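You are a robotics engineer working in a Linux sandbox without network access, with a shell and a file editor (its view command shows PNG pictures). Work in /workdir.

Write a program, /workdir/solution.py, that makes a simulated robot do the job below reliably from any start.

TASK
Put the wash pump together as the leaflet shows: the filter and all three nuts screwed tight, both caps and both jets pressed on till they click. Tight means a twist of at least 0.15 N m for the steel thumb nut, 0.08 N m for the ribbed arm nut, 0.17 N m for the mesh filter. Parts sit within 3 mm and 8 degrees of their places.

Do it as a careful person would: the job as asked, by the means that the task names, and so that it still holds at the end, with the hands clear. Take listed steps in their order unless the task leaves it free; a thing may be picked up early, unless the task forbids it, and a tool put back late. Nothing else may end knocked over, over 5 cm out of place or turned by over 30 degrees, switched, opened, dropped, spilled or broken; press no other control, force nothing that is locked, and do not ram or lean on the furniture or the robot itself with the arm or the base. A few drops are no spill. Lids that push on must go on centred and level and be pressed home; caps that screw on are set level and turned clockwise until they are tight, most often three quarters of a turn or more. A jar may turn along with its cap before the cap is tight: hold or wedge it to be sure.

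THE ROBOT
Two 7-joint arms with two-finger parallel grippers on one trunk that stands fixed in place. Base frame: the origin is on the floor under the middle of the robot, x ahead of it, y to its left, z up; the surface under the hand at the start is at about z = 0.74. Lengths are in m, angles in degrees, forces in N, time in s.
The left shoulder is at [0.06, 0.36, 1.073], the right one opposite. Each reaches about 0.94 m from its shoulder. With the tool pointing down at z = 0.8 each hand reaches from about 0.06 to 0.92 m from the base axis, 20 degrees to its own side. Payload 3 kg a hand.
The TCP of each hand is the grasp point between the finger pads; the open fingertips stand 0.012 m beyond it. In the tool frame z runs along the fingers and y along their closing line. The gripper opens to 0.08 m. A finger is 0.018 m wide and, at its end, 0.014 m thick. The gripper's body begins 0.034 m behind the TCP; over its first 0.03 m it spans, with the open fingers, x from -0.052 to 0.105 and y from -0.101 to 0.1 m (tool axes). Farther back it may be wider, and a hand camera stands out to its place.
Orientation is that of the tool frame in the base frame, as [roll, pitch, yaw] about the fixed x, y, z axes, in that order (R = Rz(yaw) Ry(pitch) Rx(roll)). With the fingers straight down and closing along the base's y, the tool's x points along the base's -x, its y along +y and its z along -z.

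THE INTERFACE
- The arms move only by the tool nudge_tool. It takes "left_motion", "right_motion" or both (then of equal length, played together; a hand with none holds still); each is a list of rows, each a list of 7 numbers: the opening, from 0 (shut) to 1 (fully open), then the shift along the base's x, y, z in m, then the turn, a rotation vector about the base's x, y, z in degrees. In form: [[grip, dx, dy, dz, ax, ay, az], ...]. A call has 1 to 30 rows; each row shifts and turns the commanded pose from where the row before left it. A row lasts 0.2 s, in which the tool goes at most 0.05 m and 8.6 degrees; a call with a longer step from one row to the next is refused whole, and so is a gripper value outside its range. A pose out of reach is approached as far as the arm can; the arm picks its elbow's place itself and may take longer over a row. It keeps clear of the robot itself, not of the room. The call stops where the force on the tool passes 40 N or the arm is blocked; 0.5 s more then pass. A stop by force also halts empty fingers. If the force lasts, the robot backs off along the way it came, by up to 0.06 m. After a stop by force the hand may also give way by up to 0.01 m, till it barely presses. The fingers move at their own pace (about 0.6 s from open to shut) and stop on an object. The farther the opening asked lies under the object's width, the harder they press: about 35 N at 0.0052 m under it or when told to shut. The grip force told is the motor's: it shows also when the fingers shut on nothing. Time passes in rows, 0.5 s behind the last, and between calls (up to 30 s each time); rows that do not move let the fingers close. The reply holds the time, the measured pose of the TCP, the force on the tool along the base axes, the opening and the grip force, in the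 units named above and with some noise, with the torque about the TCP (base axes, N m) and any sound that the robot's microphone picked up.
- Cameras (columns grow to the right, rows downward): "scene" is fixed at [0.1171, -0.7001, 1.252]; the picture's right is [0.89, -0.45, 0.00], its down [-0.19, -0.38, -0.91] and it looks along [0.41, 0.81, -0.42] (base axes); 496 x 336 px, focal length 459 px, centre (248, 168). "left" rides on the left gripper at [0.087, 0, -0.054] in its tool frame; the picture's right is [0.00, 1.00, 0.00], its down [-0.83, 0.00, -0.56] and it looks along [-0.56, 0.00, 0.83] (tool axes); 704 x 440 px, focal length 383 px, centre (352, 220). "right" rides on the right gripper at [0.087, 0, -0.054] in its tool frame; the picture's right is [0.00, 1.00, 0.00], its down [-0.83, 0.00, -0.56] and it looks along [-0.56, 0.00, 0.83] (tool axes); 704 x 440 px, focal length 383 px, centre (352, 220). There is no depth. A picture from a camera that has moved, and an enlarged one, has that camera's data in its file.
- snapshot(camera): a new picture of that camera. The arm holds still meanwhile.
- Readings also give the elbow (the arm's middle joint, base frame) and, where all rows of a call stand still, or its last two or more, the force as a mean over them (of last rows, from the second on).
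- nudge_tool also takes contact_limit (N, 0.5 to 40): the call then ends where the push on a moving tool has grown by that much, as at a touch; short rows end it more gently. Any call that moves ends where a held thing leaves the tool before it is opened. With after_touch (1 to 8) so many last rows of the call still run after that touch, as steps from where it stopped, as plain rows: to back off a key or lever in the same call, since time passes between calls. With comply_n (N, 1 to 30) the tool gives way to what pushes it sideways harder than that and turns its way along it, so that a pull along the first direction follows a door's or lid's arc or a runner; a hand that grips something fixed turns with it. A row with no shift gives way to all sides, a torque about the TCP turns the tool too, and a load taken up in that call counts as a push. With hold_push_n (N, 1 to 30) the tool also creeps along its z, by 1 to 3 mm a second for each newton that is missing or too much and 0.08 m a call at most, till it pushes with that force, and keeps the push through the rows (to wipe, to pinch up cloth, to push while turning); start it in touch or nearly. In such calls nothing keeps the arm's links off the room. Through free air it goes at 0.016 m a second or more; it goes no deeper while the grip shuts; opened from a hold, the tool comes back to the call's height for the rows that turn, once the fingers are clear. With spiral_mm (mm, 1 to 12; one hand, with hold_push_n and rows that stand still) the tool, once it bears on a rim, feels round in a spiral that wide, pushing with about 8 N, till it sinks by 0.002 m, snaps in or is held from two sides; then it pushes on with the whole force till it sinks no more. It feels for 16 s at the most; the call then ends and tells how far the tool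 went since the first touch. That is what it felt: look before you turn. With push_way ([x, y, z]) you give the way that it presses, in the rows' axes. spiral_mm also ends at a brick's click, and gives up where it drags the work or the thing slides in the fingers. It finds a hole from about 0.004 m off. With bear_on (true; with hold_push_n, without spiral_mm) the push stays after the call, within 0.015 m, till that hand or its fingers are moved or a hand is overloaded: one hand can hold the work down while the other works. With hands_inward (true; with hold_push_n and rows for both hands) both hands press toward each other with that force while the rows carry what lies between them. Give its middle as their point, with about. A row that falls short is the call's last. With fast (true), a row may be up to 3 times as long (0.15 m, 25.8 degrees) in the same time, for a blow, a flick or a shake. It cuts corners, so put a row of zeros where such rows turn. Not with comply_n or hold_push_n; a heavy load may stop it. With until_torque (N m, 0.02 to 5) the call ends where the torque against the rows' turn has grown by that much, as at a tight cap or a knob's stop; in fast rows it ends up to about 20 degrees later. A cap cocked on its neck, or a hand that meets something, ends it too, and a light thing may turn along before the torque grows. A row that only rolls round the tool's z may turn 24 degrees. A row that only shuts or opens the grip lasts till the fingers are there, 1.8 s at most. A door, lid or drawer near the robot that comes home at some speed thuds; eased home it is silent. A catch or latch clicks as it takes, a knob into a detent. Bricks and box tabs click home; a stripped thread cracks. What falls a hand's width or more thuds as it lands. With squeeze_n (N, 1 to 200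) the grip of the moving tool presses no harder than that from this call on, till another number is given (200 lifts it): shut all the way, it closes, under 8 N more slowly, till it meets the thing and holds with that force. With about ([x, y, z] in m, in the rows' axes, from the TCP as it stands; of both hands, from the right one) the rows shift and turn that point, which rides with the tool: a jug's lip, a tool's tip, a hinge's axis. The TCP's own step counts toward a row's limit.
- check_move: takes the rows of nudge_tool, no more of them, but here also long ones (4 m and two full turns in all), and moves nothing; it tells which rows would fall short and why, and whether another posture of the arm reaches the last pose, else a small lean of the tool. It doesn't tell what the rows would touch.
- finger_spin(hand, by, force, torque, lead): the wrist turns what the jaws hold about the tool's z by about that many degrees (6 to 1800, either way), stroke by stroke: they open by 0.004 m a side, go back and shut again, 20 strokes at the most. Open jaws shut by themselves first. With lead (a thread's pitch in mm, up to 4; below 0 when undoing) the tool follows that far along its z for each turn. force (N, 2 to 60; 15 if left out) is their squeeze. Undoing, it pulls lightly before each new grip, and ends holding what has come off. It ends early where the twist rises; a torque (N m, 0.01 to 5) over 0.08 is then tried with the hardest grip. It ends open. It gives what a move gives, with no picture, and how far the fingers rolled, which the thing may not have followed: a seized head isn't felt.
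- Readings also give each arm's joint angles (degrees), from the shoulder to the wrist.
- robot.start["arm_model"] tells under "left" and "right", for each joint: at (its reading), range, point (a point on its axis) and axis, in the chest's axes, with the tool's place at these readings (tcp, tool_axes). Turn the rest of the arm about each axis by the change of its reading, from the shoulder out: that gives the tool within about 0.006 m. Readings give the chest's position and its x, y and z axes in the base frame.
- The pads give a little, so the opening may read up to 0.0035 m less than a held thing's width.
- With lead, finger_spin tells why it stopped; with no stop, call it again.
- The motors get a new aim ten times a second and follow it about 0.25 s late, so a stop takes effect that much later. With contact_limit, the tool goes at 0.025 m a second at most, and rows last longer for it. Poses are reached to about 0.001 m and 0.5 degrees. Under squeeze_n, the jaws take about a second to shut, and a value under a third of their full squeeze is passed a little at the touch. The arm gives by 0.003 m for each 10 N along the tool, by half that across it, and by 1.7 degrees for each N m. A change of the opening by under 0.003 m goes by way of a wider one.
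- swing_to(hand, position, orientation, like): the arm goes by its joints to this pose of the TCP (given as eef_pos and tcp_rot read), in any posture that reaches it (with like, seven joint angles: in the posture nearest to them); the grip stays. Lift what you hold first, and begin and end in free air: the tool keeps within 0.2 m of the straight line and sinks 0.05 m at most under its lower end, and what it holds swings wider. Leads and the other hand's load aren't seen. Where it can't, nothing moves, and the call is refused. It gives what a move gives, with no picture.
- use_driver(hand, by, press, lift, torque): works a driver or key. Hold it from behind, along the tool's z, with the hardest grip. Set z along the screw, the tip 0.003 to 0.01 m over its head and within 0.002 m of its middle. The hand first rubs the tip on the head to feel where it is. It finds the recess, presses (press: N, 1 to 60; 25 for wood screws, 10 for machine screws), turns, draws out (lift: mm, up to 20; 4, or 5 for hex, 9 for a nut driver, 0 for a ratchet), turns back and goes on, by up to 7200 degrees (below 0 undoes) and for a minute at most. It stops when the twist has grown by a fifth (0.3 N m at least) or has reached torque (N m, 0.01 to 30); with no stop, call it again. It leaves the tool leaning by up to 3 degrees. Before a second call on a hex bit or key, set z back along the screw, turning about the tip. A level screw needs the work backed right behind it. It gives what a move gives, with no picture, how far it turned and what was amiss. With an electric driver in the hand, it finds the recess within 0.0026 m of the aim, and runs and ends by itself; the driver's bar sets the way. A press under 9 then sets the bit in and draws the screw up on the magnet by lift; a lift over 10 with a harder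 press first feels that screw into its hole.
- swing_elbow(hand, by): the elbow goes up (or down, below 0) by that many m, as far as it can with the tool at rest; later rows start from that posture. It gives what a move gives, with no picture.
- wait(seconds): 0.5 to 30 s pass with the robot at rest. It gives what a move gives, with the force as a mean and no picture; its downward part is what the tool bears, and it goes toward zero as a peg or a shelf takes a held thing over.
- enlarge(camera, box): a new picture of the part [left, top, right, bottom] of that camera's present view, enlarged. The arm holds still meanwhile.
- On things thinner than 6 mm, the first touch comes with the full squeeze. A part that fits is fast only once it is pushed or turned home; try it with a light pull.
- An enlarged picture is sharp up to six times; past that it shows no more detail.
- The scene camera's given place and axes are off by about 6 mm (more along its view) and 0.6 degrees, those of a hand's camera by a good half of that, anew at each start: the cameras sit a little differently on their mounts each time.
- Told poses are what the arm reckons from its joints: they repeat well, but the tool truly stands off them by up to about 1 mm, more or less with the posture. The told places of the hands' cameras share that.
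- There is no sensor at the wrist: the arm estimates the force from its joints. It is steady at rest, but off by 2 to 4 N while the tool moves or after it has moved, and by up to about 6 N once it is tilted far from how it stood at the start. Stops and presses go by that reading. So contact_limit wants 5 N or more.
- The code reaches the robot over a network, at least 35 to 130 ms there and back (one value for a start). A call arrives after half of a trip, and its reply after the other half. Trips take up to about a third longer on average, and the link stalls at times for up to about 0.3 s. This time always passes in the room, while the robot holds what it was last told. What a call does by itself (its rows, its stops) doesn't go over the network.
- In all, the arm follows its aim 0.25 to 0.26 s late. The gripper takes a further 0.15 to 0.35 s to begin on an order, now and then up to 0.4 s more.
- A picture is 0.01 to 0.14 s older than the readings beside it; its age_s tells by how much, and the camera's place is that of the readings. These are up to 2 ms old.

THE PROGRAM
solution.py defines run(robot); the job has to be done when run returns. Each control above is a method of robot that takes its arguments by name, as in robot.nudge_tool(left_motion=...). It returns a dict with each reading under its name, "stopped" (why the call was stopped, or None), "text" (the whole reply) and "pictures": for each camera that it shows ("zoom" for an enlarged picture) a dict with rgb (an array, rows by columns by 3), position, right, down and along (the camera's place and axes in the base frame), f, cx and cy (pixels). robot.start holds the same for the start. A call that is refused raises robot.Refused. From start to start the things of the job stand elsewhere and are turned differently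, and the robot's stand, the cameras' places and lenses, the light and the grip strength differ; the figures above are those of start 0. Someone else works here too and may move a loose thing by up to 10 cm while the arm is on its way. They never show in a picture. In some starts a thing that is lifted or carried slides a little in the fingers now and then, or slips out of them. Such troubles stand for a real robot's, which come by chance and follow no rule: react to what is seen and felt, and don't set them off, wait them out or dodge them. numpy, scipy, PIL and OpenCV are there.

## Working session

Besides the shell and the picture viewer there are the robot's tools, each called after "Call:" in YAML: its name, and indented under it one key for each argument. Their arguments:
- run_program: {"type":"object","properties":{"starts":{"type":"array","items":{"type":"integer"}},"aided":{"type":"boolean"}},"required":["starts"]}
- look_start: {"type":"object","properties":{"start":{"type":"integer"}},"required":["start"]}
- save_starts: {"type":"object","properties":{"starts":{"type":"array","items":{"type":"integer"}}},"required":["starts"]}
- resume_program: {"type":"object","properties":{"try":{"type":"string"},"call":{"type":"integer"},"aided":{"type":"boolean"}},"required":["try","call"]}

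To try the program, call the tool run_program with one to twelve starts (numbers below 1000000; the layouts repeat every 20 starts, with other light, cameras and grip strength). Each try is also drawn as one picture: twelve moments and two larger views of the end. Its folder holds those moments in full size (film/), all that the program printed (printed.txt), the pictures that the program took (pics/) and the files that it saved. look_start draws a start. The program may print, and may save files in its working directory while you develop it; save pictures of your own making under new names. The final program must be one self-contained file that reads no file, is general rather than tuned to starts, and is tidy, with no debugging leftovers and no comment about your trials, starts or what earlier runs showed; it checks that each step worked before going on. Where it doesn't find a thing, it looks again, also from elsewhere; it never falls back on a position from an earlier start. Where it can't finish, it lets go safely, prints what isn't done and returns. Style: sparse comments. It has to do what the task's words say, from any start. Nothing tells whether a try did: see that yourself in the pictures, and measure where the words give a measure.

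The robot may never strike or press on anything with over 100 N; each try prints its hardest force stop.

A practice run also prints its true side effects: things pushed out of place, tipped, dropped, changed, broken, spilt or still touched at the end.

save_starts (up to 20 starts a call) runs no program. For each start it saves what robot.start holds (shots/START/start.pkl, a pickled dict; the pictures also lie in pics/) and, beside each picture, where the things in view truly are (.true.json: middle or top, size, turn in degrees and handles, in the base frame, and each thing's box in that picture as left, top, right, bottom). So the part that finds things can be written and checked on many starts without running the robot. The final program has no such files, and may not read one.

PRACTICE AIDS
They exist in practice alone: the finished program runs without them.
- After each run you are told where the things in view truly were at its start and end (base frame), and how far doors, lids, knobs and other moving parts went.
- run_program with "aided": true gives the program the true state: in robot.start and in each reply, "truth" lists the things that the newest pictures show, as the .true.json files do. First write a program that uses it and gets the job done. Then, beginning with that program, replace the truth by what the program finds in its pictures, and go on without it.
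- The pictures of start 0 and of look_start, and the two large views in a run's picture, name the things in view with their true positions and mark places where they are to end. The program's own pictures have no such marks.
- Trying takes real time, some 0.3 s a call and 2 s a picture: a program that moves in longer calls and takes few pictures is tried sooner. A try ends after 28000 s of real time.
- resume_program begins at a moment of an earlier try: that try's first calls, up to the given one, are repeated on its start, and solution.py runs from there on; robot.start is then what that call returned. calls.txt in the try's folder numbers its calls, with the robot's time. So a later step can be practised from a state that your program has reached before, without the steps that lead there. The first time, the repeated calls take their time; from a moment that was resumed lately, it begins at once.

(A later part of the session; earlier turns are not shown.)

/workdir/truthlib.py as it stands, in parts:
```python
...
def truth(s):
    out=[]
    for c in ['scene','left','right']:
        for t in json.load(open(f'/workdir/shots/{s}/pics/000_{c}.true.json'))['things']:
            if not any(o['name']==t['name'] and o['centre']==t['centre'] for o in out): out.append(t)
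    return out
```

```bash
cd /workdir; cat src/a_geom.py src/b_view.py
```

```text
"""Puts the wash pump together. Lengths are in mm and angles in degrees, except at the robot's interface."""
import cv2
import numpy as np
from scipy.optimize import least_squares
from scipy.spatial.transform import Rotation

TABLE = 740.0


class Trouble(Exception):
    pass


def frame(x=0.0, y=0.0, z=0.0, yaw=0.0, pitch=0.0):
    pose = np.eye(4)
    pose[:3, :3] = Rotation.from_euler("yz", [pitch, yaw], degrees=True).as_matrix()
    pose[:3, 3] = x, y, z
    return pose


def moved(pose, shift=(0, 0, 0), turn=(0, 0, 0)):
    """The pose shifted, and turned about its own origin, along its parent's axes."""
    out = pose.copy()
    out[:3, :3] = Rotation.from_rotvec(turn, degrees=True).as_matrix() @ pose[:3, :3]
    out[:3, 3] += shift
    return out


def apply(pose, points):
    return np.asarray(points, float) @ pose[:3, :3].T + pose[:3, 3]


def turn_between(start, end):
    return Rotation.from_matrix(end[:3, :3] @ start[:3, :3].T).as_rotvec(degrees=True)


def heading(pose):
    return np.degrees(np.arctan2(pose[1, 0], pose[0, 0]))


def tilt(pose):
    return np.degrees(np.arccos(np.clip(pose[2, 2], -1, 1)))


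def wrap(angle, period=360.0):
    return (angle + period / 2) % period - period / 2


inv = np.linalg.inv
norm = np.linalg.norm


# ---------------------------------------------------------------- shapes

def arc(x, y, z, radius, start=0.0, end=360.0):
    """Points on a level arc, with their tangents."""
    count = int(np.clip(radius * 4, 16, 72) * (end - start) / 360) + 1
    a = np.radians(start + (end - start) * (np.arange(count) + 0.5) / count)
    return np.stack([x + radius * np.cos(a), y + radius * np.sin(a), z + 0 * a, -np.sin(a), np.cos(a), 0 * a], 1)


def line(start, end):
    start, way = np.array(start, float), np.subtract(end, start)
    count = int(np.clip(norm(way) / 1.2, 2, 50))
    points = start + np.outer((np.arange(count) + 0.5) / count, way)
    return np.hstack([points, np.tile(way / norm(way), (count, 1))])


class Lathe:
    """A solid of revolution, from its outline as (radius, height) pairs."""
    CELL = 0.1

    def __init__(self, outline, at=(0.0, 0.0)):
        self.outline, self.at = np.array(outline, float), np.array(at, float)
        cells = np.round((self.outline + [0, 1]) / self.CELL).astype(np.int32)
        grid = cv2.fillPoly(np.zeros(cells.max(0)[::-1] + 3, np.uint8), [cells], 1)
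        self.grid = cv2.erode(grid, np.ones((3, 3), np.uint8)) > 0
        self.creases = [arc(*at, z, r) for r, z in dict.fromkeys(outline) if r > 0]

    def holds(self, points):
        r = np.hypot(points[..., 0] - self.at[0], points[..., 1] - self.at[1]) / self.CELL + 0.5
        z = (points[..., 2] + 1) / self.CELL + 0.5
        rows, cols = self.grid.shape
        return self.grid[np.clip(z, 0, rows - 1).astype(int), np.minimum(r, cols - 1).astype(int)]

    def contours(self, eye):
        dx, dy = eye[:2] - self.at
        found = []
        for (r1, z1), (r2, z2) in zip(self.outline, self.outline[1:]):
            if z2 - z1 < 1.6 or min(r1, r2) == 0:
                continue
            cosine = (r1 + (r2 - r1) / (z2 - z1) * (eye[2] - z1)) / max(np.hypot(dx, dy), 1e-6)
            for side in (1, -1) if abs(cosine) < 1 else ():
                a = np.arctan2(dy, dx) + side * np.arccos(cosine)
                out = np.array([np.cos(a), np.sin(a)])
                found.append(line((*(self.at + r1 * out), z1), (*(self.at + r2 * out), z2)))
        return found


class Shape:
    """The edges and the volume of a thing that stands upright on z = 0."""

    def __init__(self, lathes, edges=(), solid=None, half=None, period=0):
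        self.lathes, self.solid, self.period = lathes, solid, period
        self.edges = np.vstack([c for lathe in lathes for c in lathe.creases] + list(edges))
        self.radius = lathes[0].outline[:, 0].max()
        self.height = max(lathe.outline[:, 1].max() for lathe in lathes)
        self.half = np.array(half or (self.radius, self.radius), float)

    def holds(self, points):
        inside = self.solid(points[..., 0], points[..., 1], points[..., 2]) if self.solid else False
        for lathe in self.lathes:
            inside = inside | lathe.holds(points)
        return inside

    def edges_from(self, eye):
        return np.vstack([self.edges] + [c for lathe in self.lathes for c in lathe.contours(eye)])

    def hides(self, points, eye):
        near, far, ways = cross_box(points, eye, [*-self.half, 0], [*self.half, self.height])
        hidden = far > near
        near, far = near[hidden, None], far[hidden, None]
        steps = near + (far - near) * np.linspace(0, 1, 28) ** 1.7
        hidden[hidden] = self.holds(points[hidden, None] + steps[..., None] * ways[hidden, None]).any(1)
        return hidden


def cross_box(points, eye, low, high):
    """Where the rays from the points to the eye enter and leave a box."""
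    ways = eye - points
    length = norm(ways, axis=1)
    ways = ways / length[:, None] + 1e-9
    ends = np.stack([(np.array(low) - points) / ways, (np.array(high) - points) / ways])
    return np.maximum(ends.min(0).max(1), 0.3), np.minimum(ends.max(0).min(1), length), ways


def ring(outer, inner, height, lead=0.8):
    return Lathe([(inner, 0), (outer, 0), (outer, height - 0.4), (outer - 0.4, height),
                  (inner + lead, height), (inner, height - lead), (inner, 0)])


def peg(radius, foot, top, bevel, at=(0.0, 0.0)):
    return Lathe([(0, foot), (radius, foot), (radius, top - bevel), (radius - bevel, top), (0, top)], at)


DECK = 30.0
SHAFT, SUMP, SEAT = (-35.0, 0.0), (55.0, -24.0), (62.0, 42.0)
STUDS = [(-35.0, 48.0), (-35.0, -48.0)]
WELLS = [(SHAFT, 29.0, 12.0), (SUMP, 26.4, 10.0)]
PEGS = [(82.0, 0.0), (-82.0, 0.0)]


def housing_shape():
    def solid(x, y, z):
        inside = np.maximum(abs(x) - 94.9, abs(y) - 62.9) + np.maximum(z - DECK + 1.5, 0) < 0
        for at, radius, floor in WELLS + [(SEAT, 8.4, 20.0)]:
            inside &= (np.hypot(x - at[0], y - at[1]) > radius + 0.1 + np.maximum(z - DECK + 1, 0)) | (z < floor - 0.1)
        return inside & (z < DECK - 0.1) | (np.maximum(abs(x - SHAFT[0]), abs(y)) < 3.2) & (z < 39)

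    edges = [arc(*at, z, r) for at, radius, floor in WELLS
             for z, r in ((DECK, radius + 1), (DECK - 1, radius), (floor, radius))]
    for side in (1, -1):
        for inset, z in ((0, DECK - 1.5), (1.5, DECK)):
            edges.append(line((-85, side * (63 - inset), z), (85, side * (63 - inset), z)))
            edges.append(line((side * (95 - inset), -53, z), (side * (95 - inset), 53, z)))
    seat = Lathe([(8.4, DECK), (12, DECK), (12, 37.5), (11.5, 38), (9.4, 38), (8.4, 37), (8.4, DECK)], SEAT)
    posts = [peg(2.9, DECK, 48, 0.7, at) for at in STUDS] + [peg(3.4, 39, 45.7, 0.6, SHAFT)]
    return Shape([seat] + posts, edges, solid, (95, 63), 360)


def cover_shape():
    def solid(x, y, z):
        r = np.hypot(x, abs(y) - 48)
        return (z < 3.7) & (r > 3.6) & ((r < 9.9) | (abs(x) < 8.9) & (abs(y) < 48))

    edges = []
    for side in (1, -1):
        edges.append(arc(0, side * 48, 3.8, 3.5))
        for z in (0, 3.8):
            edges.append(arc(0, side * 48, z, 10, side * 90 - 110, side * 90 + 110))
            edges += [line((x, side * 33, z), (x, side * 43, z)) for x in (9, -9)]
    body = Lathe([(0, 0), (33, 0), (33, 3.8), (29, 3.8), (29, 11), (13, 25), (13, 39.3), (12.3, 40), (9, 40),
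                  (9, 63.8), (8.2, 64.6), (6, 64.6), (6, 75), (5, 76), (0, 76)])
    return Shape([body], edges, solid, (33, 58), 180)


def arm_shape():
    def solid(x, y, z):
        return (z < 9.0) & (abs(x) > 12) & (abs(x) < 99.5) & (abs(y) < 12.2 - abs(x) * 0.035)

    edges = []
    for side in (1, -1):
        edges += [arc(side * x, side * y, 10, 1.4) for x, y in ((28, 3), (43, -3), (58, 3))]
        for z in (1, 9.1):
            edges += [line((side * 16, k * 11.8, z), (side * 92, k * 9.15, z)) for k in (1, -1)]
            edges.append(line((side * 99.8, -4, z), (side * 99.8, 4, z)))
    hub = Lathe([(9.4, 0), (17, 0), (17, 14.6), (16.6, 15), (9.4, 15), (9.4, 0)])
    return Shape([hub] + [peg(4.5, 10, 17, 0.5, at) for at in PEGS], edges, solid, (100, 17), 180)


def impeller_shape():
    edges = [line(*apply(frame(yaw=a), [(3.6, -3.6, 20), (3.6, 3.6, 20)])) for a in range(0, 360, 90)] * 4
    for a in range(0, 360, 45):
        for dx, dy in ((0.53, -0.84), (-0.53, 0.84)):
            edges.append(line(*apply(frame(yaw=a), [(12.1 + dx, dy, 8.6), (23.9 + dx, 7.5 + dy, 8.6)])))
    return Shape([Lathe([(0, 0), (25, 0), (25, 2), (8, 2), (8, 19.5), (7.5, 20), (0, 20)])], edges, period=90)


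SHAPES = {
    "housing": housing_shape(),
    "seal": Shape([ring(11, 5.4, 8)]),
    "impeller": impeller_shape(),
    "impeller cap": Shape([peg(7.5, 0, 9.7, 0.45)]),
    "cover": cover_shape(),
    "thumb nut": Shape([Lathe([(3.3, 0), (7, 0), (7, 8), (11.8, 8), (11.8, 17.5), (11.3, 18), (3.3, 18), (3.3, 0)])]),
    "valve": Shape([Lathe([(0, 0), (7.2, 0), (8, 0.8), (8, 13.2), (7.2, 14), (5, 14), (5, 33.2), (4.2, 34), (0, 34)])]),
    "valve cap": Shape([peg(15.4, 0, 24, 0.55)]),
    "filter": Shape([Lathe([(0, 0), (26, 0), (26, 7.1), (26, 31.5), (26, 45.4), (25.5, 45.9), (23.7, 45.9),
                            (23, 45.2), (23, 3), (0, 3)])]),
    "strainer": Shape([Lathe([(0, 0), (22.3, 0), (22.3, 20), (25.5, 20), (25.5, 22.4), (25, 22.9), (19.3, 22.9),
                              (19.3, 3), (4, 3), (4, 25), (8, 25), (8, 36.6), (7, 37.6), (0, 37.6)])]),
    "thrust ring": Shape([ring(15, 9.4, 10)]),
    "spray arm": arm_shape(),
    "arm nut": Shape([Lathe([(0, 0), (14.6, 0), (14.6, 15.4), (0, 16)])]),
    "jet": Shape([Lathe([(0, 0), (7.6, 0), (8, 0.4), (8, 10.2), (7.05, 12.3), (0, 13)])], [arc(0, 0, 13, 1.5)]),
}


# ---------------------------------------------------------------- seeing

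# A hand's frame is its tool frame turned over: z is up, and x points away from the camera.
FLIP = np.diag([-1.0, 1.0, -1.0, 1.0])
MOUNT = np.array([[0, 0.8269, 0.5624, -86.6], [1, 0, 0, 0], [0, 0.5624, -0.8269, 54.0], [0, 0, 0, 1]])
WIDTH, HEIGHT, FOCUS = 704, 440, 382.6


def sample(image, uv):
    uv = np.asarray(uv, np.float32)
    return cv2.remap(image, uv[..., 0], uv[..., 1], cv2.INTER_LINEAR, borderMode=cv2.BORDER_REPLICATE)


def edge_field(image, floor):
    """Each pixel's edge direction as a doubled angle, of length near 1 where the edge is clear."""
    gx = cv2.Sobel(image, cv2.CV_32F, 1, 0, scale=1 / 8)
    gy = cv2.Sobel(image, cv2.CV_32F, 0, 1, scale=1 / 8)
    xx, xy, yy = (gx * gx).sum(2), (gx * gy).sum(2), (gy * gy).sum(2)
    return np.dstack([xx - yy, 2 * xy]) / (xx + yy + floor ** 2)[..., None]


def doubled(normals):
    return np.stack([normals[..., 0] ** 2 - normals[..., 1] ** 2, 2 * normals[..., 0] * normals[..., 1]], -1)


class View:
    """A picture from a hand's camera."""

    def __init__(self, hand, picture):
        self.hand, self.tool, self.gap = hand, hand.pose, hand.gap
        self.rgb, self.f = np.asarray(picture["rgb"]), picture["f"]
        self.centre = np.array([picture["cx"], picture["cy"]]) - 0.5
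        self.image = cv2.GaussianBlur(self.rgb.astype(np.float32), (0, 0), 0.8)
        self.grain = max(float(np.median(norm(self.image[::3, 1::3][:, :200] - self.image[::3, ::3][:, :200], axis=2))), 0.5)

    @property
    def camera(self):
        return self.tool @ self.hand.mount

    def project(self, points):
        local = apply(inv(self.camera), points)
        return self.centre + self.f * local[..., :2] / np.maximum(local[..., 2:], 1.0)

    def pixel(self, point):
        """The size of a pixel at that point."""
        return max(apply(inv(self.camera), point)[2], 30.0) / self.f

    def shows(self, points, margin=0.5):
        """Which points lie in the picture and not behind a finger."""
        uv = self.project(points)
        seen = (uv > 3).all(1) & (uv < np.array(self.rgb.shape[1::-1]) - 4).all(1)
        local, eye = apply(inv(self.tool), points), self.hand.mount[:3, 3]
        for half, inner, outer, low, high in ((9, 0, 15, -12, 5), (10, 7, 21, 5, 14), (11, 10, 27, 14, 40)):
            for side in (1, -1):
                ys = sorted([side * (self.gap / 2 + inner - margin), side * (self.gap / 2 + outer + margin)])
                near, far, _ = cross_box(local, eye, [-half - margin, ys[0], low - margin], [half + margin, ys[1], high])
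                seen &= far <= near
        return seen

    def edges_of(self, shape, pose, screens=()):
        """The shape's edge points that this view should show, in the shape's frame."""
        eye = self.camera[:3, 3]
        edges = shape.edges_from(apply(inv(pose), eye))
        edges = edges[self.shows(apply(pose, edges[:, :3]))]
        for other, place in [(shape, pose), *screens]:
            edges = edges[~other.hides(apply(inv(place) @ pose, edges[:, :3]), apply(inv(place), eye))]
        return edges

    def trace(self, edges, pose):
        """Pixels of edge points, and the edges' normals in the picture."""
        uv = self.project(apply(pose, edges[:, :3]))
        along = self.project(apply(pose, edges[:, :3] + 0.1 * edges[:, 3:])) - uv
        along /= norm(along, axis=1, keepdims=True) + 1e-9
        return uv, np.stack([along[:, 1], -along[:, 0]], 1)

    def nearest_edges(self, uv, normals, reach):
        """How far along each normal the picture has an edge, in pixels; nan where it has none."""
        steps = np.arange(-np.ceil(reach) - 1, np.ceil(reach) + 1.1, 0.5)
        lines = uv[:, None] + steps[:, None] * normals[:, None]
        along = 1.5 * np.stack([-normals[:, 1], normals[:, 0]], 1)[:, None]
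        left, middle, right = (sample(self.image, lines + k * along) for k in (-1, 0, 1))
        profile = (left + middle + right) / 3
        slope = norm(profile[:, 2:] - profile[:, :-2], axis=2)
        skew = norm(left - right, axis=2)[:, 2:-2] / 3
        before, here, after, steps = slope[:, :-2], slope[:, 1:-1], slope[:, 2:], steps[2:-2]
        peaks = (here >= before) & (here > after) & (here > 2.2 * self.grain) & (skew < 0.55 * here)
        merit = peaks * np.sqrt(here) * np.exp(-0.5 * (steps / (0.6 * reach)) ** 2)
        best = np.arange(len(uv)), merit.argmax(1)
        bend = np.minimum(before[best] - 2 * here[best] + after[best], -1e-6)
        return np.where(peaks[best], steps[best[1]] + 0.25 * (before[best] - after[best]) / bend, np.nan)


def search(view, shape, pose, span, turns=(0.0,), screens=()):
    """The best match of the shape among level shifts of up to span and the given turns."""
    pixel = view.pixel(pose[:3, 3])
    step = max(span / 14, pixel)
    field = cv2.GaussianBlur(edge_field(view.image, 3 * view.grain + 2), (0, 0), 0.6 * step / pixel)
    ticks = np.arange(-np.ceil(span / step), np.ceil(span / step) + 1) * step
    shifts = np.stack(np.meshgrid(ticks, ticks, [0.0]), -1).reshape(-1, 3)
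    best, best_pose = -1.0, pose
    for turn in turns:
        trial = pose @ frame(yaw=turn)
        edges = view.edges_of(shape, trial, screens)
        if len(edges) < 20:
            continue
        edges = edges[::len(edges) // 160 + 1]
        normals = view.trace(edges, trial)[1]
        uv = view.project(apply(trial, edges[:, :3]) + shifts[:, None])
        scores = (sample(field, uv) * doubled(normals)).sum(2).mean(1)
        if scores.max() > best:
            best, best_pose = scores.max(), moved(trial, shifts[scores.argmax()])
    return best_pose


def fit(views, shape, pose, slack, reach=2.0, screens=()):
    """Pulls the shape's edges onto the pictures'. slack tells how far the pose may be off: three shifts
    and three turns along the base's axes. Returns the pose and the share of the edges that were found."""
    slack = np.maximum(slack, 1e-4)
    total, share = np.zeros(6), 0.0
    for turn, span in enumerate(np.geomspace(reach, 0.25, 7)):
        now = moved(pose, total[:3], total[3:])
        if turn % 3 == 0:
            seen = [(view, view.edges_of(shape, now, screens)) for view in views]
            seen = [(view, edges) for view, edges in seen if len(edges) >= 12]
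        if not seen:
            return pose, 0.0
        rows, gaps, spans = [], [], []
        for view, edges in seen:
            pixel = view.pixel(now[:3, 3])
            uv, normals = view.trace(edges, now)
            nudged = [view.project(apply(moved(now, d[:3], d[3:]), edges[:, :3])) for d in 0.01 * np.eye(6)]
            rows.append(((np.stack(nudged) - uv) * normals).sum(2).T * pixel / 0.01)
            gaps.append(view.nearest_edges(uv, normals, max(span / pixel, 1.2)) * pixel)
            spans.append(np.full(len(edges), max(span, 1.2 * pixel)))
        rows, gaps, spans = np.vstack(rows), np.concatenate(gaps), np.concatenate(spans)
        found, step = np.isfinite(gaps), np.zeros(6)
        rows, gaps, spans = rows[found], gaps[found], spans[found]
        for _ in range(5):
            weights = 4000 / len(found) / (1 + ((gaps - rows @ step) / (0.4 * spans)) ** 2)
            step = np.linalg.solve(rows.T @ (rows * weights[:, None]) + np.diag(slack ** -2),
                                   rows.T @ (weights * gaps) - total / slack ** 2)
        total += step
        share = np.sum(abs(gaps - rows @ step) < 0.8 * spans) / len(found)
    return moved(pose, total[:3], total[3:]), share
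```

```bash
cd /workdir; cat src/c_hand.py dev/hooks.py dev/proto.py; cat dev/x3.py
```

```text
# ---------------------------------------------------------------- moving

REST = ((0, 0, 0), (0, 0, 0))


class Hand:
    """One arm with its gripper and camera."""

    def __init__(self, robot, name, readings):
        self.robot, self.name, self.readings = robot, name, readings
        self.side = 1 if name == "left" else -1
        self.shoulder = 1000 * np.array(robot.start["arm_model"][name]["point"][0][:2])
        self.mount = MOUNT
        self.opening, self.yaw, self.aim = self.gap, 0.0, self.pose

    @property
    def pose(self):
        pose = np.eye(4)
        pose[:3, :3] = Rotation.from_euler("xyz", self.readings[self.name + "_tcp_rot"], degrees=True).as_matrix()
        pose[:3, 3] = self.position
        return pose @ FLIP

    @property
    def position(self):
        return 1000 * np.array(self.readings[self.name + "_eef_pos"])

    @property
    def gap(self):
        return 1000 * self.readings[self.name + "_finger_gap"]

    @property
    def force(self):
        return np.array(self.readings[self.name + "_ft_force"])

    def distance(self, point):
        return norm(np.asarray(point)[:2] - self.shoulder)

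    def easy_yaw(self, point):
        """The yaw at that point which puts the wrist in the middle of its range."""
        dx, dy = np.asarray(point)[:2] - self.shoulder
        return np.degrees(np.arctan2(dy, dx)) - 45 * self.side

    def call(self, control, **arguments):
        reply = getattr(self.robot, control)(**arguments)
        self.readings.update({key: value for key, value in reply.items() if key.startswith(("left_", "right_"))})
        return reply

    def play(self, rows, **options):
        """Runs rows of (shift, turn), or of (shift, turn, opening)."""
        table = []
        for shift, turn, *opening in rows:
            self.opening = float(np.clip(opening[0], 0, 80)) if opening else self.opening
            table.append([self.opening / 80, *(np.array(shift) / 1000).tolist(), *np.array(turn, float).tolist()])
        for first in range(0, len(table), 30):
            reply = self.call("nudge_tool", **{self.name + "_motion": table[first:first + 30]}, **options)
            for shift, turn, *_ in rows[first:first + 30]:
                self.aim = moved(self.aim, shift, turn)
            self.follow(reply["stopped"] or options.keys() & {"hold_push_n", "comply_n"})
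            if reply["stopped"]:
                break
        return reply

    def follow(self, anew):
        """Keeps track of the commanded pose: sticking joints scatter the measured one around it."""
        pose = self.pose
        shift, turn = pose[:3, 3] - self.aim[:3, 3], turn_between(self.aim, pose)
        gain = 1.0 if anew or norm(shift) > 2.5 or norm(turn) > 2 else 0.2
        self.aim = moved(self.aim, gain * shift, gain * turn)
        wrist = self.readings[self.name + "_joint angles"][6]
        guess = self.easy_yaw(pose[:3, 3]) + self.side * (wrist + 45)
        self.yaw = guess + wrap(heading(pose) - guess)

    def rows_to(self, *poses, pace=48.0):
        """Rows through the poses; each yaw is reached the way that the wrist can go."""
        rows, pose, yaw = [], self.aim, self.yaw
        for goal in poses:
            easy = self.easy_yaw(goal[:3, 3])
            spin = wrap(heading(goal) - yaw)
            if abs(yaw + spin - easy) > 165:
                spin = easy + wrap(heading(goal) - easy) - yaw
            lean = turn_between(moved(pose, turn=(0, 0, spin)), goal)
            shift = goal[:3, 3] - pose[:3, 3]
            count = int(max(norm(shift) / pace, np.hypot(spin, norm(lean)) / 8.2)) + 1
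            start = pose
            for k in np.arange(1, count + 1) / count:
                step = moved(moved(start, turn=(0, 0, spin)), turn=k * lean)
                step = moved(step, k * shift, (0, 0, (k - 1) * spin))
                rows.append((step[:3, 3] - pose[:3, 3], turn_between(pose, step)))
                pose = step
            yaw += spin
        return rows

    def move(self, *poses, opening=None, pace=48.0, **options):
        if opening is not None:
            self.opening = min(opening, 80.0)
        return self.play(self.rows_to(*poses, pace=pace) + [REST] * (not options), **options)

    def grip(self, opening, **options):
        return self.play([(*REST, opening)], **options)

    def look(self, points=None, margin=6.0):
        """A picture, enlarged to the given points if there are any."""
        if points is not None:
            local = apply(inv(self.pose @ self.mount), points)
            uv = np.array([WIDTH, HEIGHT]) / 2 + FOCUS * local[:, :2] / np.maximum(local[:, 2:], 1)
            size = np.ptp(uv, axis=0) + 2 * margin * FOCUS / max(local[:, 2].min(), 30)
            size = np.array([WIDTH, HEIGHT]) * max(size[0] / WIDTH, size[1] / HEIGHT, 0.25)
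            if size[0] < 0.9 * WIDTH:
                corner = np.clip((uv.min(0) + uv.max(0) - size) / 2, 0, np.array([WIDTH, HEIGHT]) - size)
                box = [int(v) for v in (*corner, *(corner + size))]
                return View(self, self.call("enlarge", camera=self.name, box=box)["pictures"]["zoom"])
        return View(self, self.call("snapshot", camera=self.name)["pictures"][self.name])


def aimed_at(point, distance, yaw, pitch=0.0):
    """The hand's pose that has the point in the middle of the picture."""
    pose = frame(yaw=yaw, pitch=pitch)
    return moved(pose, np.asarray(point) - apply(pose @ MOUNT, (0, 0, distance)))


def corners(shape, pose):
    x, y = shape.half
    return apply(pose, [(i * x, j * y, z) for i in (1, -1) for j in (1, -1) for z in (0, shape.height)])


# ======== dev hooks
import os, pickle, time
_fit = fit
_count = [0]
SAVE = True
def overlay(view, shape, pose, screens=(), col=(255, 0, 0), im=None):
    im = view.rgb.copy() if im is None else im
    e = view.edges_of(shape, pose, screens)
    if len(e):
        for u, v in view.project(apply(pose, e[:, :3])):
            cv2.circle(im, (int(u * 16), int(v * 16)), 9, col, -1, cv2.LINE_AA, 4)
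    return im
def fit(views, shape, pose, slack, reach=2.0, screens=()):
    out, share = _fit(views, shape, pose, slack, reach, screens)
    if SAVE:
        name = [k for k, s in SHAPES.items() if s is shape][0].replace(' ', '')
        _count[0] += 1
        im = np.ascontiguousarray(overlay(views[-1], shape, out, screens)[::-1, ::-1, ::-1])
        cv2.putText(im, '%.2f' % share, (3, 430), 0, 0.6, (0, 255, 255), 2)
        os.makedirs('fits', exist_ok=True); cv2.imwrite('fits/%03d_%s.jpg' % (_count[0], name), im)
    return out, share
def show(T):
    return '(%.2f %.2f %.2f | %.2f %.2f %.1f)' % (*T[:3, 3], np.degrees(-T[1, 2]), np.degrees(T[0, 2]), heading(T))
NAMES = {'pump housing': 'housing', 'shaft seal': 'seal', 'pump impeller': 'impeller', 'pump cover': 'cover', 'spare spray arm': 'spray arm', 'drain valve': 'valve',
         'coarse strainer': 'strainer', 'steel thumb nut': 'thumb nut', 'ribbed arm nut': 'arm nut', 'spray jet': 'jet', 'mesh filter': 'filter'}
def true_poses(T):
    out = []
    for t in T:
        n = NAMES.get(t['name'], t['name'])
        P = frame(t['centre'][0] * 1000, t['centre'][1] * 1000, t['foot_top_z'][0] * 1000, t['yaw'])
        if n == 'housing': P = P @ frame(0, -10)
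        out.append((n, P))
    return out

GRASP = {  # TCP height over the foot, width, squeeze
 'seal': (14.5, 22, 6), 'impeller': (22.5, 16, 15), 'impeller cap': (14.5, 15, 20), 'cover': (54, 18, 25), 'thumb nut': (23.5, 23.7, 15), 'valve': (34, 10, 15),
 'valve cap': (22, 31, 25), 'filter': (45, 52, 20), 'strainer': (38.5, 16, 15), 'thrust ring': (14.5, 30, 15), 'spray arm': (15, 34, 25), 'arm nut': (17, 29.4, 15), 'jet': (15, 16, 20)}
def brief(h, r):
    extra = [l for l in r['text'].split('\n') if not l.startswith(('left_', 'right_', 'chest', 'clock')) and 'joints allow' not in l]
    return 't%.1f %s gap %.1f gf %.0f F%s T%s stop=%s %s' % (r['clock'], show(h.pose), h.gap, r[h.name + '_grip_force'], r[h.name + '_ft_force'], r[h.name + '_ft_torque'], r['stopped'], extra)
class Proto:
    def __init__(s, robot, state=None):
        s.robot = robot; s.readings = dict(robot.start)
        if 'arm_model' not in robot.start: robot.start['arm_model'] = pickle.load(open('/workdir/shots/0/start.pkl', 'rb'))['arm_model']
        s.H = {n: Hand(robot, n, s.readings) for n in ('left', 'right')}
        cal = pickle.load(open('/workdir/dev/cal0.pkl', 'rb'))
        for n, h in s.H.items(): h.mount = cal[n][0]; h.follow(True)
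        s.housing = cal['right'][1]; s.fitted = []; s.held = None
        import sys; sys.path.insert(0, '/workdir'); import truthlib
        s.loose = true_poses(truthlib.truth(0))
        if state:
            s.housing, s.fitted, s.held = pickle.load(open(state, 'rb'))
    def save(s, f): pickle.dump((s.housing, s.fitted, s.held), open(f, 'wb'))
    def park(s, h):
        p = h.aim.copy(); p[2, 3] = TABLE + 190
        h.move(p, frame(380, 480 * h.side, TABLE + 230))
    def go(s, h, goal, **kw):
        a = h.aim.copy(); a[2, 3] = max(a[2, 3], TABLE + 180); b = goal.copy(); b[2, 3] = TABLE + 180
        return h.move(a, b, goal, **kw)
    def pick(s, h, name, yaw, k=0, rel=False):
        shape = SHAPES[name]; pose = [p for n, p in s.loose if n == name][k]; z, w, sq = GRASP[name]
        if rel: yaw += heading(pose)
        s.go(h, frame(*pose[:2, 3], TABLE + shape.height + 50, yaw), opening=w + 16)
        v = h.look(corners(shape, pose), 12)
        pose = search(v, shape, pose, 8)
        pose, q = fit([v], shape, pose, (5, 5, .4, .05, .05, 3 if shape.period else 0))
        print(name, 'on table', show(pose), '%.2f' % q)
        g = frame(*pose[:2, 3], pose[2, 3] + z, yaw)
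        h.move(moved(g, (0, 0, 15)), g); print('  down', brief(h, h.readings | {'text': '', 'stopped': None}))
        r = h.grip(0, squeeze_n=sq); print('  shut', brief(h, r))
        held = inv(h.pose) @ pose; held[1, 3] = 0
        h.move(moved(g, (0, 0, 60)))
        s.held = (name, held); s.inhand(h)
    def inhand(s, h, v=None):
        name, held = s.held; shape = SHAPES[name]
        v = v or h.look(corners(shape, h.pose @ held), 4)
        pose, q = fit([v], shape, v.tool @ held, (.7, .7, .7, 1, 1, 2 if shape.period else 0), 1.5)
        print('  in hand', show(held), '->', show(inv(v.tool) @ pose), '%.2f gap %.1f' % (q, h.gap))
        s.held = (name, inv(v.tool) @ pose)
    def screens(s, h):
        return [(SHAPES[n], s.housing @ p) for n, p in s.fitted] + ([(SHAPES[s.held[0]], h.pose @ s.held[1])] if s.held else [])
    def see_housing(s, h):
        v = h.look()
        p = search(v, SHAPES['housing'], s.housing, 5, screens=s.screens(h))
        s.housing, q = fit([v], SHAPES['housing'], p, (3, 3, 1, .15, .15, 1), screens=s.screens(h))
        print('  housing', show(s.housing), '%.2f' % q); return v
    def goal(s, at, z, yaw):
        """hand pose putting the held part's foot at at,z (housing frame); yaw = hand yaw"""
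        name, held = s.held; shape = SHAPES[name]
        py = yaw + heading(held)
        if shape.period: py += wrap(heading(s.housing) - py, shape.period)
        return frame(*apply(s.housing, (*at, z)), py) @ inv(held)
    def over(s, h, at, entry, yaw):
        s.go(h, s.goal(at, entry + 22, yaw)); s.see_housing(h); s.inhand(h)
        h.move(s.goal(at, entry + 3, yaw)); print('  over', s.foot(h))
    def foot(s, h): return show(inv(s.housing) @ h.pose @ s.held[1])
    def lower(s, h, at, z, yaw, limit=6):
        r = h.move(s.goal(at, z, yaw), pace=5, contact_limit=limit); print('  lower', s.foot(h), brief(h, r)); return r
    def push(s, h, n, rows=5, **kw):
        r = h.play([REST] * rows, hold_push_n=n, **kw); print('  push', n, s.foot(h), brief(h, r)); return r
    def release(s, h, at, z, by=5, up=50):
        r = h.grip(max(h.gap, GRASP[s.held[0]][1]) + by); print('  open', brief(h, r))
        name = s.held[0]; shape = SHAPES[name]
        pose = frame(*apply(s.housing, (*at, z)), heading(h.pose @ s.held[1])); s.held = None
        h.move(moved(h.aim, (0, 0, up)))
        v = h.look(corners(shape, pose), 15)
        pose, q = fit([v], shape, pose, (.3, .3, 3, 1, 1, 2 if shape.period else 0), 2, s.screens(h) + [(SHAPES['housing'], s.housing)])
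        print('  left at', show(inv(s.housing) @ pose), '%.2f' % q)
        s.fitted.append((name, inv(s.housing) @ pose))

def run(robot):
    s = Proto(robot); L, R = s.H['left'], s.H['right']
    s.park(R)
    s.pick(L, 'seal', 0); s.over(L, SHAFT, 46, 0); s.lower(L, SHAFT, 10, 0); s.release(L, SHAFT, 12, 3.5)
    s.pick(L, 'impeller', 90, rel=True); s.over(L, SHAFT, 46, 0); s.lower(L, SHAFT, 16, 0); s.release(L, SHAFT, 20)
    s.pick(L, 'impeller cap', 0); s.over(L, SHAFT, 46, 0); s.lower(L, SHAFT, 36, 0)
    for n in (8, 14, 20, 28): s.push(L, n)
    s.release(L, SHAFT, 40)
    s.pick(L, 'cover', 0, rel=True); s.over(L, SHAFT, 50, -87); s.lower(L, SHAFT, 26, -87); s.release(L, SHAFT, 30)
    s.park(L); s.save('/workdir/dev/st1.pkl')
```

```bash
cd /workdir; cat runs/010_start0/printed.txt | cut -c1-420; ls runs/010_start0 runs/010_start0/fits runs/010_start0/film; cat runs/010_start0/calls.txt | cut -c1-150 | head -90
```

```text
seal on table (573.76 255.29 739.34 | 0.00 0.00 44.0) 0.86
  down t0.0 (573.70 255.30 753.70 | 0.00 -0.00 -0.0) gap 38.0 gf 0 F[2.0, 0.5, 0.2] T[0.08, 0.03, -0.08] stop=None ['']
  shut t10.4 (573.60 255.40 753.70 | 0.00 -0.00 -0.0) gap 21.1 gf 7 F[2.3, 0.9, 0.0] T[0.03, 0.08, -0.11] stop=None []
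  in hand (0.16 0.00 -14.36 | 0.00 0.00 44.0) -> (0.91 -0.38 -13.92 | 0.57 -0.11 44.0) 0.87 gap 21.1
  housing (501.61 52.25 739.39 | -0.06 0.10 -86.0) 0.79
  in hand (0.91 -0.38 -13.92 | 0.57 -0.11 44.0) -> (1.06 -0.37 -14.00 | 0.69 -0.21 44.0) 0.90 gap 21.1
  over (-35.21 -0.32 48.55 | 0.23 0.23 130.0)
  lower (-35.10 0.44 17.35 | 0.23 0.23 130.1) t18.1 (498.60 87.80 770.70 | -0.50 0.10 0.1) gap 21.1 gf 7 F[1.2, 0.7, -0.9] T[0.08, -0.14, -0.13] stop=stopped in row 8 (left hand): the force on the tool changed by as much as was asked; the commanded pose now lies on the row's line, as far along as the tool got ["stopped in row 8 (left hand): the force on the tool changed by as much as was asked; the commanded pose now
  open t19.4 (498.20 88.10 770.90 | -0.50 0.10 0.1) gap 25.1 gf 0 F[1.6, 0.7, 1.0] T[-0.01, 0.04, -0.07] stop=None []
  left at (-35.53 0.24 11.73 | 0.38 -0.18 130.1) 0.87
impeller on table (638.16 228.62 739.38 | -0.00 -0.01 -101.6) 0.83
  down t0.0 (637.50 228.70 761.80 | -0.13 0.34 -12.1) gap 32.1 gf 0 F[1.1, 1.2, 1.1] T[-0.12, 0.02, 0.06] stop=None ['']
  shut t27.0 (637.60 228.60 762.10 | -0.13 0.34 -12.1) gap 15.2 gf 14 F[1.1, 2.1, 0.0] T[-0.19, -0.01, 0.1] stop=None []
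  in hand (0.66 0.00 -22.71 | 0.20 -0.31 -89.5) -> (1.05 -0.50 -23.12 | -0.04 0.03 -89.5) 0.87 gap 15.2
  housing (501.55 52.84 739.14 | -0.06 0.11 -86.0) 0.79
  in hand (1.05 -0.50 -23.12 | -0.04 0.03 -89.5) -> (1.15 -0.50 -23.12 | -0.07 -0.35 -89.6) 0.86 gap 15.2
  over (-34.20 0.05 49.37 | 0.06 -0.11 -0.2)
  lower (-34.90 0.66 19.67 | 0.06 -0.11 -0.2) t34.7 (498.80 88.20 781.90 | -0.12 0.39 3.4) gap 15.2 gf 14 F[0.0, 1.0, -0.1] T[0.01, -0.16, 0.07] stop=stopped in row 7 (left hand): the force on the tool changed by as much as was asked; the commanded pose now lies on the row's line, as far along as the tool got ["stopped in row 7 (left hand): the force on the tool changed by as much as was asked; the commanded pose now
  open t37.2 (498.10 88.50 782.00 | -0.12 0.39 3.4) gap 20.8 gf 0 F[-0.6, -0.3, 0.2] T[0.24, -0.14, -0.06] stop=None []
  left at (-34.97 0.13 20.47 | 0.57 0.00 -0.0) 0.77
impeller cap on table (527.77 228.40 739.53 | 0.00 0.00 -134.0) 0.82
  down t0.0 (527.40 228.40 754.40 | 0.10 -0.10 -0.0) gap 30.8 gf 0 F[-0.2, 1.4, 0.1] T[-0.09, -0.24, 0.03] stop=None ['']
  shut t44.2 (527.50 228.40 754.50 | 0.10 -0.20 -0.0) gap 14.2 gf 19 F[0.7, 1.3, -0.1] T[-0.09, -0.09, -0.01] stop=None []
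  in hand (0.22 0.00 -14.97 | -0.10 0.20 -134.0) -> (0.99 -0.54 -15.67 | -0.50 3.33 -134.0) 0.80 gap 14.2
  housing (501.65 52.86 739.22 | -0.08 0.14 -86.0) 0.81
  in hand (0.99 -0.54 -15.67 | -0.50 3.33 -134.0) -> (1.30 -0.53 -15.91 | -0.87 3.25 -133.9) 0.77 gap 14.2
  over (-34.57 -0.15 49.11 | 0.19 0.10 -48.1)
  lower (-34.83 0.70 39.61 | 0.19 0.10 -48.1) t50.9 (497.80 88.00 794.60 | 0.89 -3.30 -0.1) gap 14.2 gf 20 F[1.7, -0.3, -2.8] T[0.05, -0.27, 0.06] stop=stopped in row 3 (left hand): the force on the tool changed by as much as was asked; the commanded pose now lies on the row's line, as far along as the tool got ['heard: snap', "stopped in row 3 (left hand): the force on the tool changed by as much as was asked; the c
  push 8 (-34.67 1.14 39.52 | 0.38 -0.01 -48.1) t52.5 (498.20 87.90 794.50 | 0.79 -3.50 -0.1) gap 14.2 gf 19 F[-0.3, 1.5, 7.9] T[-0.01, -0.32, 0.07] stop=None []
  push 14 (-34.66 1.37 39.22 | 0.48 -0.02 -48.1) t54.1 (498.40 87.90 794.20 | 0.79 -3.60 -0.1) gap 14.2 gf 20 F[-2.5, 3.4, 13.6] T[-0.11, -0.31, 0.1] stop=None []
  push 20 (-34.61 1.77 37.12 | 0.47 -0.12 -48.0) t55.7 (498.80 87.90 792.10 | 0.70 -3.60 -0.0) gap 14.3 gf 20 F[-2.1, 3.5, 16.6] T[-0.11, -0.15, 0.16] stop=None []
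  push 28 (-34.60 1.87 36.83 | 0.47 -0.12 -48.1) t57.4 (498.90 87.90 791.80 | 0.69 -3.60 -0.1) gap 14.3 gf 20 F[-5.4, 6.2, 27.5] T[-0.09, -0.09, 0.12] stop=None []
  open t59.4 (499.50 87.40 791.40 | 0.79 -3.50 -0.1) gap 20.2 gf 0 F[-0.4, 0.8, 1.7] T[0.07, -0.15, -0.04] stop=None ['heard: pop']
  left at (-34.85 0.17 40.94 | 0.53 -0.24 -48.1) 0.84
cover on table (439.32 283.76 740.05 | -0.00 -0.00 -15.0) 0.04
  down t0.0 (439.60 284.30 794.20 | -0.32 -0.01 -16.2) gap 34.2 gf 0 F[0.9, 1.8, 2.2] T[-0.07, -0.16, 0.0] stop=None ['']
  shut t68.7 (439.40 284.00 794.20 | 0.14 -0.25 -16.2) gap 0.0 gf 27 F[1.2, 2.1, -0.1] T[-0.04, -0.08, -0.1] stop=None []
  in hand (-0.20 0.00 -54.15 | -0.20 0.20 1.2) -> (-0.07 0.04 -53.77 | -0.33 0.32 0.1) 0.09 gap 0.0
  housing (500.88 53.37 739.19 | 0.02 0.12 -85.9) 0.76
  in hand (-0.07 0.04 -53.77 | -0.33 0.32 0.1) -> (0.10 0.06 -54.31 | -1.32 1.15 -1.7) 0.09 gap 0.0
  over (-35.45 -0.68 53.00 | -0.11 0.12 -0.4)
  lower (-35.31 -0.33 26.30 | -0.11 0.12 -0.4) t76.8 (496.90 89.50 819.80 | -0.89 -1.19 -84.6) gap 0.0 gf 28 F[0.3, 0.9, 0.7] T[-0.02, 0.01, 0.14] stop=None []
  open t78.0 (497.00 89.50 819.60 | -0.88 -1.20 -84.1) gap 23.0 gf 0 F[-0.3, 0.8, -0.2] T[-0.03, -0.15, 0.14] stop=None []
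  left at (-34.97 -0.10 28.95 | -0.14 0.39 1.1) 0.15
runs/010_start0:
calls.txt
film
film.png
fits
pics
printed.txt
solution.py

runs/010_start0/film:
00_0s.png
01_6s.png
02_18s.png
03_24s.png
04_31s.png
05_42s.png
06_48s.png
07_59s.png
08_65s.png
09_70s.png
10_83s.png
11_83s.png

runs/010_start0/fits:
001_seal.jpg
002_seal.jpg
003_housing.jpg
004_seal.jpg
005_seal.jpg
006_impeller.jpg
007_impeller.jpg
008_housing.jpg
009_impeller.jpg
010_impeller.jpg
011_impellercap.jpg
012_impellercap.jpg
013_housing.jpg
014_impellercap.jpg
015_impellercap.jpg
016_cover.jpg
017_cover.jpg
018_housing.jpg
019_cover.jpg
020_cover.jpg
1 2.8 s nudge_tool
2 5.7 s nudge_tool
3 5.8 s enlarge
4 7.0 s nudge_tool
5 10.4 s nudge_tool
6 11.6 s nudge_tool
7 11.7 s enlarge
8 14.5 s nudge_tool
9 14.7 s snapshot
10 14.8 s enlarge
11 15.9 s nudge_tool
12 18.1 s nudge_tool
13 19.4 s nudge_tool
14 20.6 s nudge_tool
15 20.6 s enlarge
16 23.7 s nudge_tool
17 23.8 s enlarge
18 25.1 s nudge_tool
19 27.0 s nudge_tool
20 28.2 s nudge_tool
21 28.3 s enlarge
22 31.1 s nudge_tool
23 31.2 s snapshot
24 31.4 s enlarge
25 32.5 s nudge_tool
26 34.7 s nudge_tool
27 37.2 s nudge_tool
28 38.4 s nudge_tool
29 38.5 s enlarge
30 41.0 s nudge_tool
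31 41.1 s enlarge
32 42.4 s nudge_tool
33 44.2 s nudge_tool
34 45.4 s nudge_tool
35 45.5 s enlarge
36 48.2 s nudge_tool
37 48.3 s snapshot
38 48.5 s enlarge
39 49.5 s nudge_tool
40 50.9 s nudge_tool
41 52.5 s nudge_tool
42 54.1 s nudge_tool
43 55.7 s nudge_tool
44 57.4 s nudge_tool
45 59.4 s nudge_tool
46 60.7 s nudge_tool
47 60.8 s enlarge
48 63.4 s nudge_tool
49 63.5 s enlarge
50 65.0 s nudge_tool
51 68.7 s nudge_tool
52 70.0 s nudge_tool
53 70.1 s snapshot
54 73.6 s nudge_tool
55 73.7 s snapshot
56 73.9 s snapshot
57 75.0 s nudge_tool
58 76.8 s nudge_tool
59 78.0 s nudge_tool
60 79.2 s nudge_tool
61 79.4 s enlarge
62 82.9 s nudge_tool
```

```bash
cd /workdir; cat dev/x1.py; cat truthlib.py mont.py; python3 -c "
import truthlib
for t in truthlib.truth(0): print(t)
"
```

```text
def calibrate(hand, housing):
    shape, sights = SHAPES['housing'], []
    middle = apply(housing, (0, 0, DECK))
    easy = hand.easy_yaw(middle)
    for turn, pitch, distance in ((-100, 0, 200), (-45, 22, 210), (20, -10, 200), (80, 0, 190)):
        hand.move(aimed_at(middle, distance, easy - hand.side * turn, pitch))
        view = hand.look()
        t = time.time()
        pose = search(view, shape, housing, 14, (-2, 0, 2))
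        pose, share = fit([view], shape, pose, (5, 5, 5, 1, 1, 2), 3.0)
        print(hand.name, show(pose), share, view.grain, time.time() - t)
        sights.append((view.tool, inv(view.camera) @ pose @ frame(z=DECK)))
    def place(x):
        return moved(MOUNT, x[:3], x[3:6]), moved(housing, x[6:9], (0, 0, x[9]))
    def misfit(x):
        mount, pose = place(x); pose = pose @ frame(z=DECK)
        out = [x[:3] / 3, x[3:6] / 0.5, [x[8] / 1.0]]
        for tool, seen in sights:
            other = tool @ mount @ seen
            out += [(other[:3, 3] - pose[:3, 3]) / 0.15, turn_between(pose, other) / 0.08]
        return np.concatenate(out)
    r = least_squares(misfit, np.zeros(10))
    hand.mount, pose = place(r.x)
    print(np.round(r.x, 2), show(pose), np.round(r.fun[7:].reshape(-1, 6), 1))
    return pose

def run(robot):
    readings = dict(robot.start)
    H = {n: Hand(robot, n, readings) for n in ('left', 'right')}
    P = true_poses(robot.start['truth']); housing = dict(P)['housing']
    H['left'].move(frame(400, 500, 1000))
    out = {}
    for n in ('right', 'left'):
        h = H[n]
        pose = calibrate(h, housing); out[n] = (h.mount, pose)
        h.move(frame(400, 500 * h.side, 1000))
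    pickle.dump(out, open('/workdir/dev/cal0.pkl', 'wb'))
import json,glob,numpy as np
def truth(s):
    out=[]
    for c in ['scene','left','right']:
        for t in json.load(open(f'/workdir/shots/{s}/pics/000_{c}.true.json'))['things']:
            if not any(o['name']==t['name'] and o['centre']==t['centre'] for o in out): out.append(t)
    return out
import sys,glob,cv2,numpy as np
# usage: mont.py out cols scale files...
out,cols,sc=sys.argv[1],int(sys.argv[2]),float(sys.argv[3]); fs=sys.argv[4:]
ims=[]
for f in fs:
    im=cv2.imread(f); 
    if '_scene' not in f and '/pics/' in f: im=np.ascontiguousarray(im[::-1,::-1])
    im=cv2.resize(im,None,fx=sc,fy=sc,interpolation=cv2.INTER_AREA)
    cv2.putText(im,f.split('/')[-1][:-4],(3,14),0,0.45,(0,255,255),1); ims.append(im)
h=max(i.shape[0] for i in ims); w=max(i.shape[1] for i in ims)
W=np.zeros((h*((len(ims)+cols-1)//cols),w*cols,3),np.uint8)
for k,i in enumerate(ims): W[h*(k//cols):h*(k//cols)+i.shape[0],w*(k%cols):w*(k%cols)+i.shape[1]]=i
cv2.imwrite(out,W)
{'name': 'pump housing', 'centre': [0.512, 0.054, 0.764], 'size': [0.19, 0.146, 0.048], 'yaw': -87.0, 'tilt': 0, 'foot_top_z': [0.74, 0.788], 'box': [204, 183, 301, 248]}
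{'name': 'shaft seal', 'centre': [0.574, 0.256, 0.744], 'size': [0.022, 0.022, 0.008], 'yaw': 44.0, 'tilt': 0, 'foot_top_z': [0.74, 0.748], 'box': [234, 170, 243, 176]}
{'name': 'pump impeller', 'centre': [0.638, 0.229, 0.75], 'size': [0.05, 0.05, 0.02], 'yaw': -102.0, 'tilt': 0, 'foot_top_z': [0.74, 0.76], 'box': [256, 165, 275, 178]}
{'name': 'pump cover', 'centre': [0.446, 0.29, 0.778], 'size': [0.066, 0.116, 0.076], 'yaw': -16.0, 'tilt': 0, 'foot_top_z': [0.74, 0.816], 'box': [173, 150, 200, 190]}
{'name': 'thrust ring', 'centre': [0.64, 0.317, 0.745], 'size': [0.03, 0.03, 0.01], 'yaw': 58.0, 'tilt': 0, 'foot_top_z': [0.74, 0.75], 'box': [245, 156, 256, 163]}
{'name': 'spare spray arm', 'centre': [0.34, 0.072, 0.749], 'size': [0.2, 0.034, 0.017], 'yaw': -59.0, 'tilt': 0, 'foot_top_z': [0.74, 0.757], 'box': [135, 213, 216, 249]}
{'name': 'drain valve', 'centre': [0.549, 0.182, 0.757], 'size': [0.016, 0.016, 0.034], 'yaw': 37.0, 'tilt': 0, 'foot_top_z': [0.74, 0.774], 'box': [239, 175, 246, 185]}
{'name': 'coarse strainer', 'centre': [0.4, -0.098, 0.759], 'size': [0.051, 0.051, 0.038], 'yaw': 111.0, 'tilt': 0, 'foot_top_z': [0.74, 0.778], 'box': [223, 251, 252, 279]}
{'name': 'impeller cap', 'centre': [0.528, 0.229, 0.745], 'size': [0.015, 0.015, 0.01], 'yaw': -134.0, 'tilt': 0, 'foot_top_z': [0.74, 0.75], 'box': [224, 178, 230, 184]}
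{'name': 'steel thumb nut', 'centre': [0.671, -0.217, 0.749], 'size': [0.024, 0.024, 0.018], 'yaw': -160.0, 'tilt': 0, 'foot_top_z': [0.74, 0.758], 'box': [395, 255, 409, 269]}
{'name': 'steel thumb nut', 'centre': [0.624, -0.064, 0.749], 'size': [0.024, 0.024, 0.018], 'yaw': -11.0, 'tilt': 0, 'foot_top_z': [0.74, 0.758], 'box': [324, 221, 336, 233]}
{'name': 'ribbed arm nut', 'centre': [0.402, -0.179, 0.748], 'size': [0.03, 0.03, 0.016], 'yaw': 88.0, 'tilt': 0, 'foot_top_z': [0.74, 0.756], 'box': [251, 286, 269, 305]}
{'name': 'spray jet', 'centre': [0.341, -0.16, 0.746], 'size': [0.016, 0.016, 0.013], 'yaw': 159.0, 'tilt': 0, 'foot_top_z': [0.74, 0.753], 'box': [216, 294, 226, 306]}
{'name': 'spray jet', 'centre': [0.3, -0.062, 0.746], 'size': [0.016, 0.016, 0.013], 'yaw': -144.0, 'tilt': 0, 'foot_top_z': [0.74, 0.753], 'box': [171, 268, 181, 279]}
{'name': 'valve cap', 'centre': [0.631, 0.095, 0.752], 'size': [0.031, 0.031, 0.024], 'yaw': -177.0, 'tilt': 0, 'foot_top_z': [0.74, 0.764], 'box': [284, 185, 298, 200]}
{'name': 'mesh filter', 'centre': [0.491, -0.11, 0.763], 'size': [0.052, 0.052, 0.046], 'yaw': -57.0, 'tilt': 0, 'foot_top_z': [0.74, 0.786], 'box': [271, 233, 300, 270]}
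```

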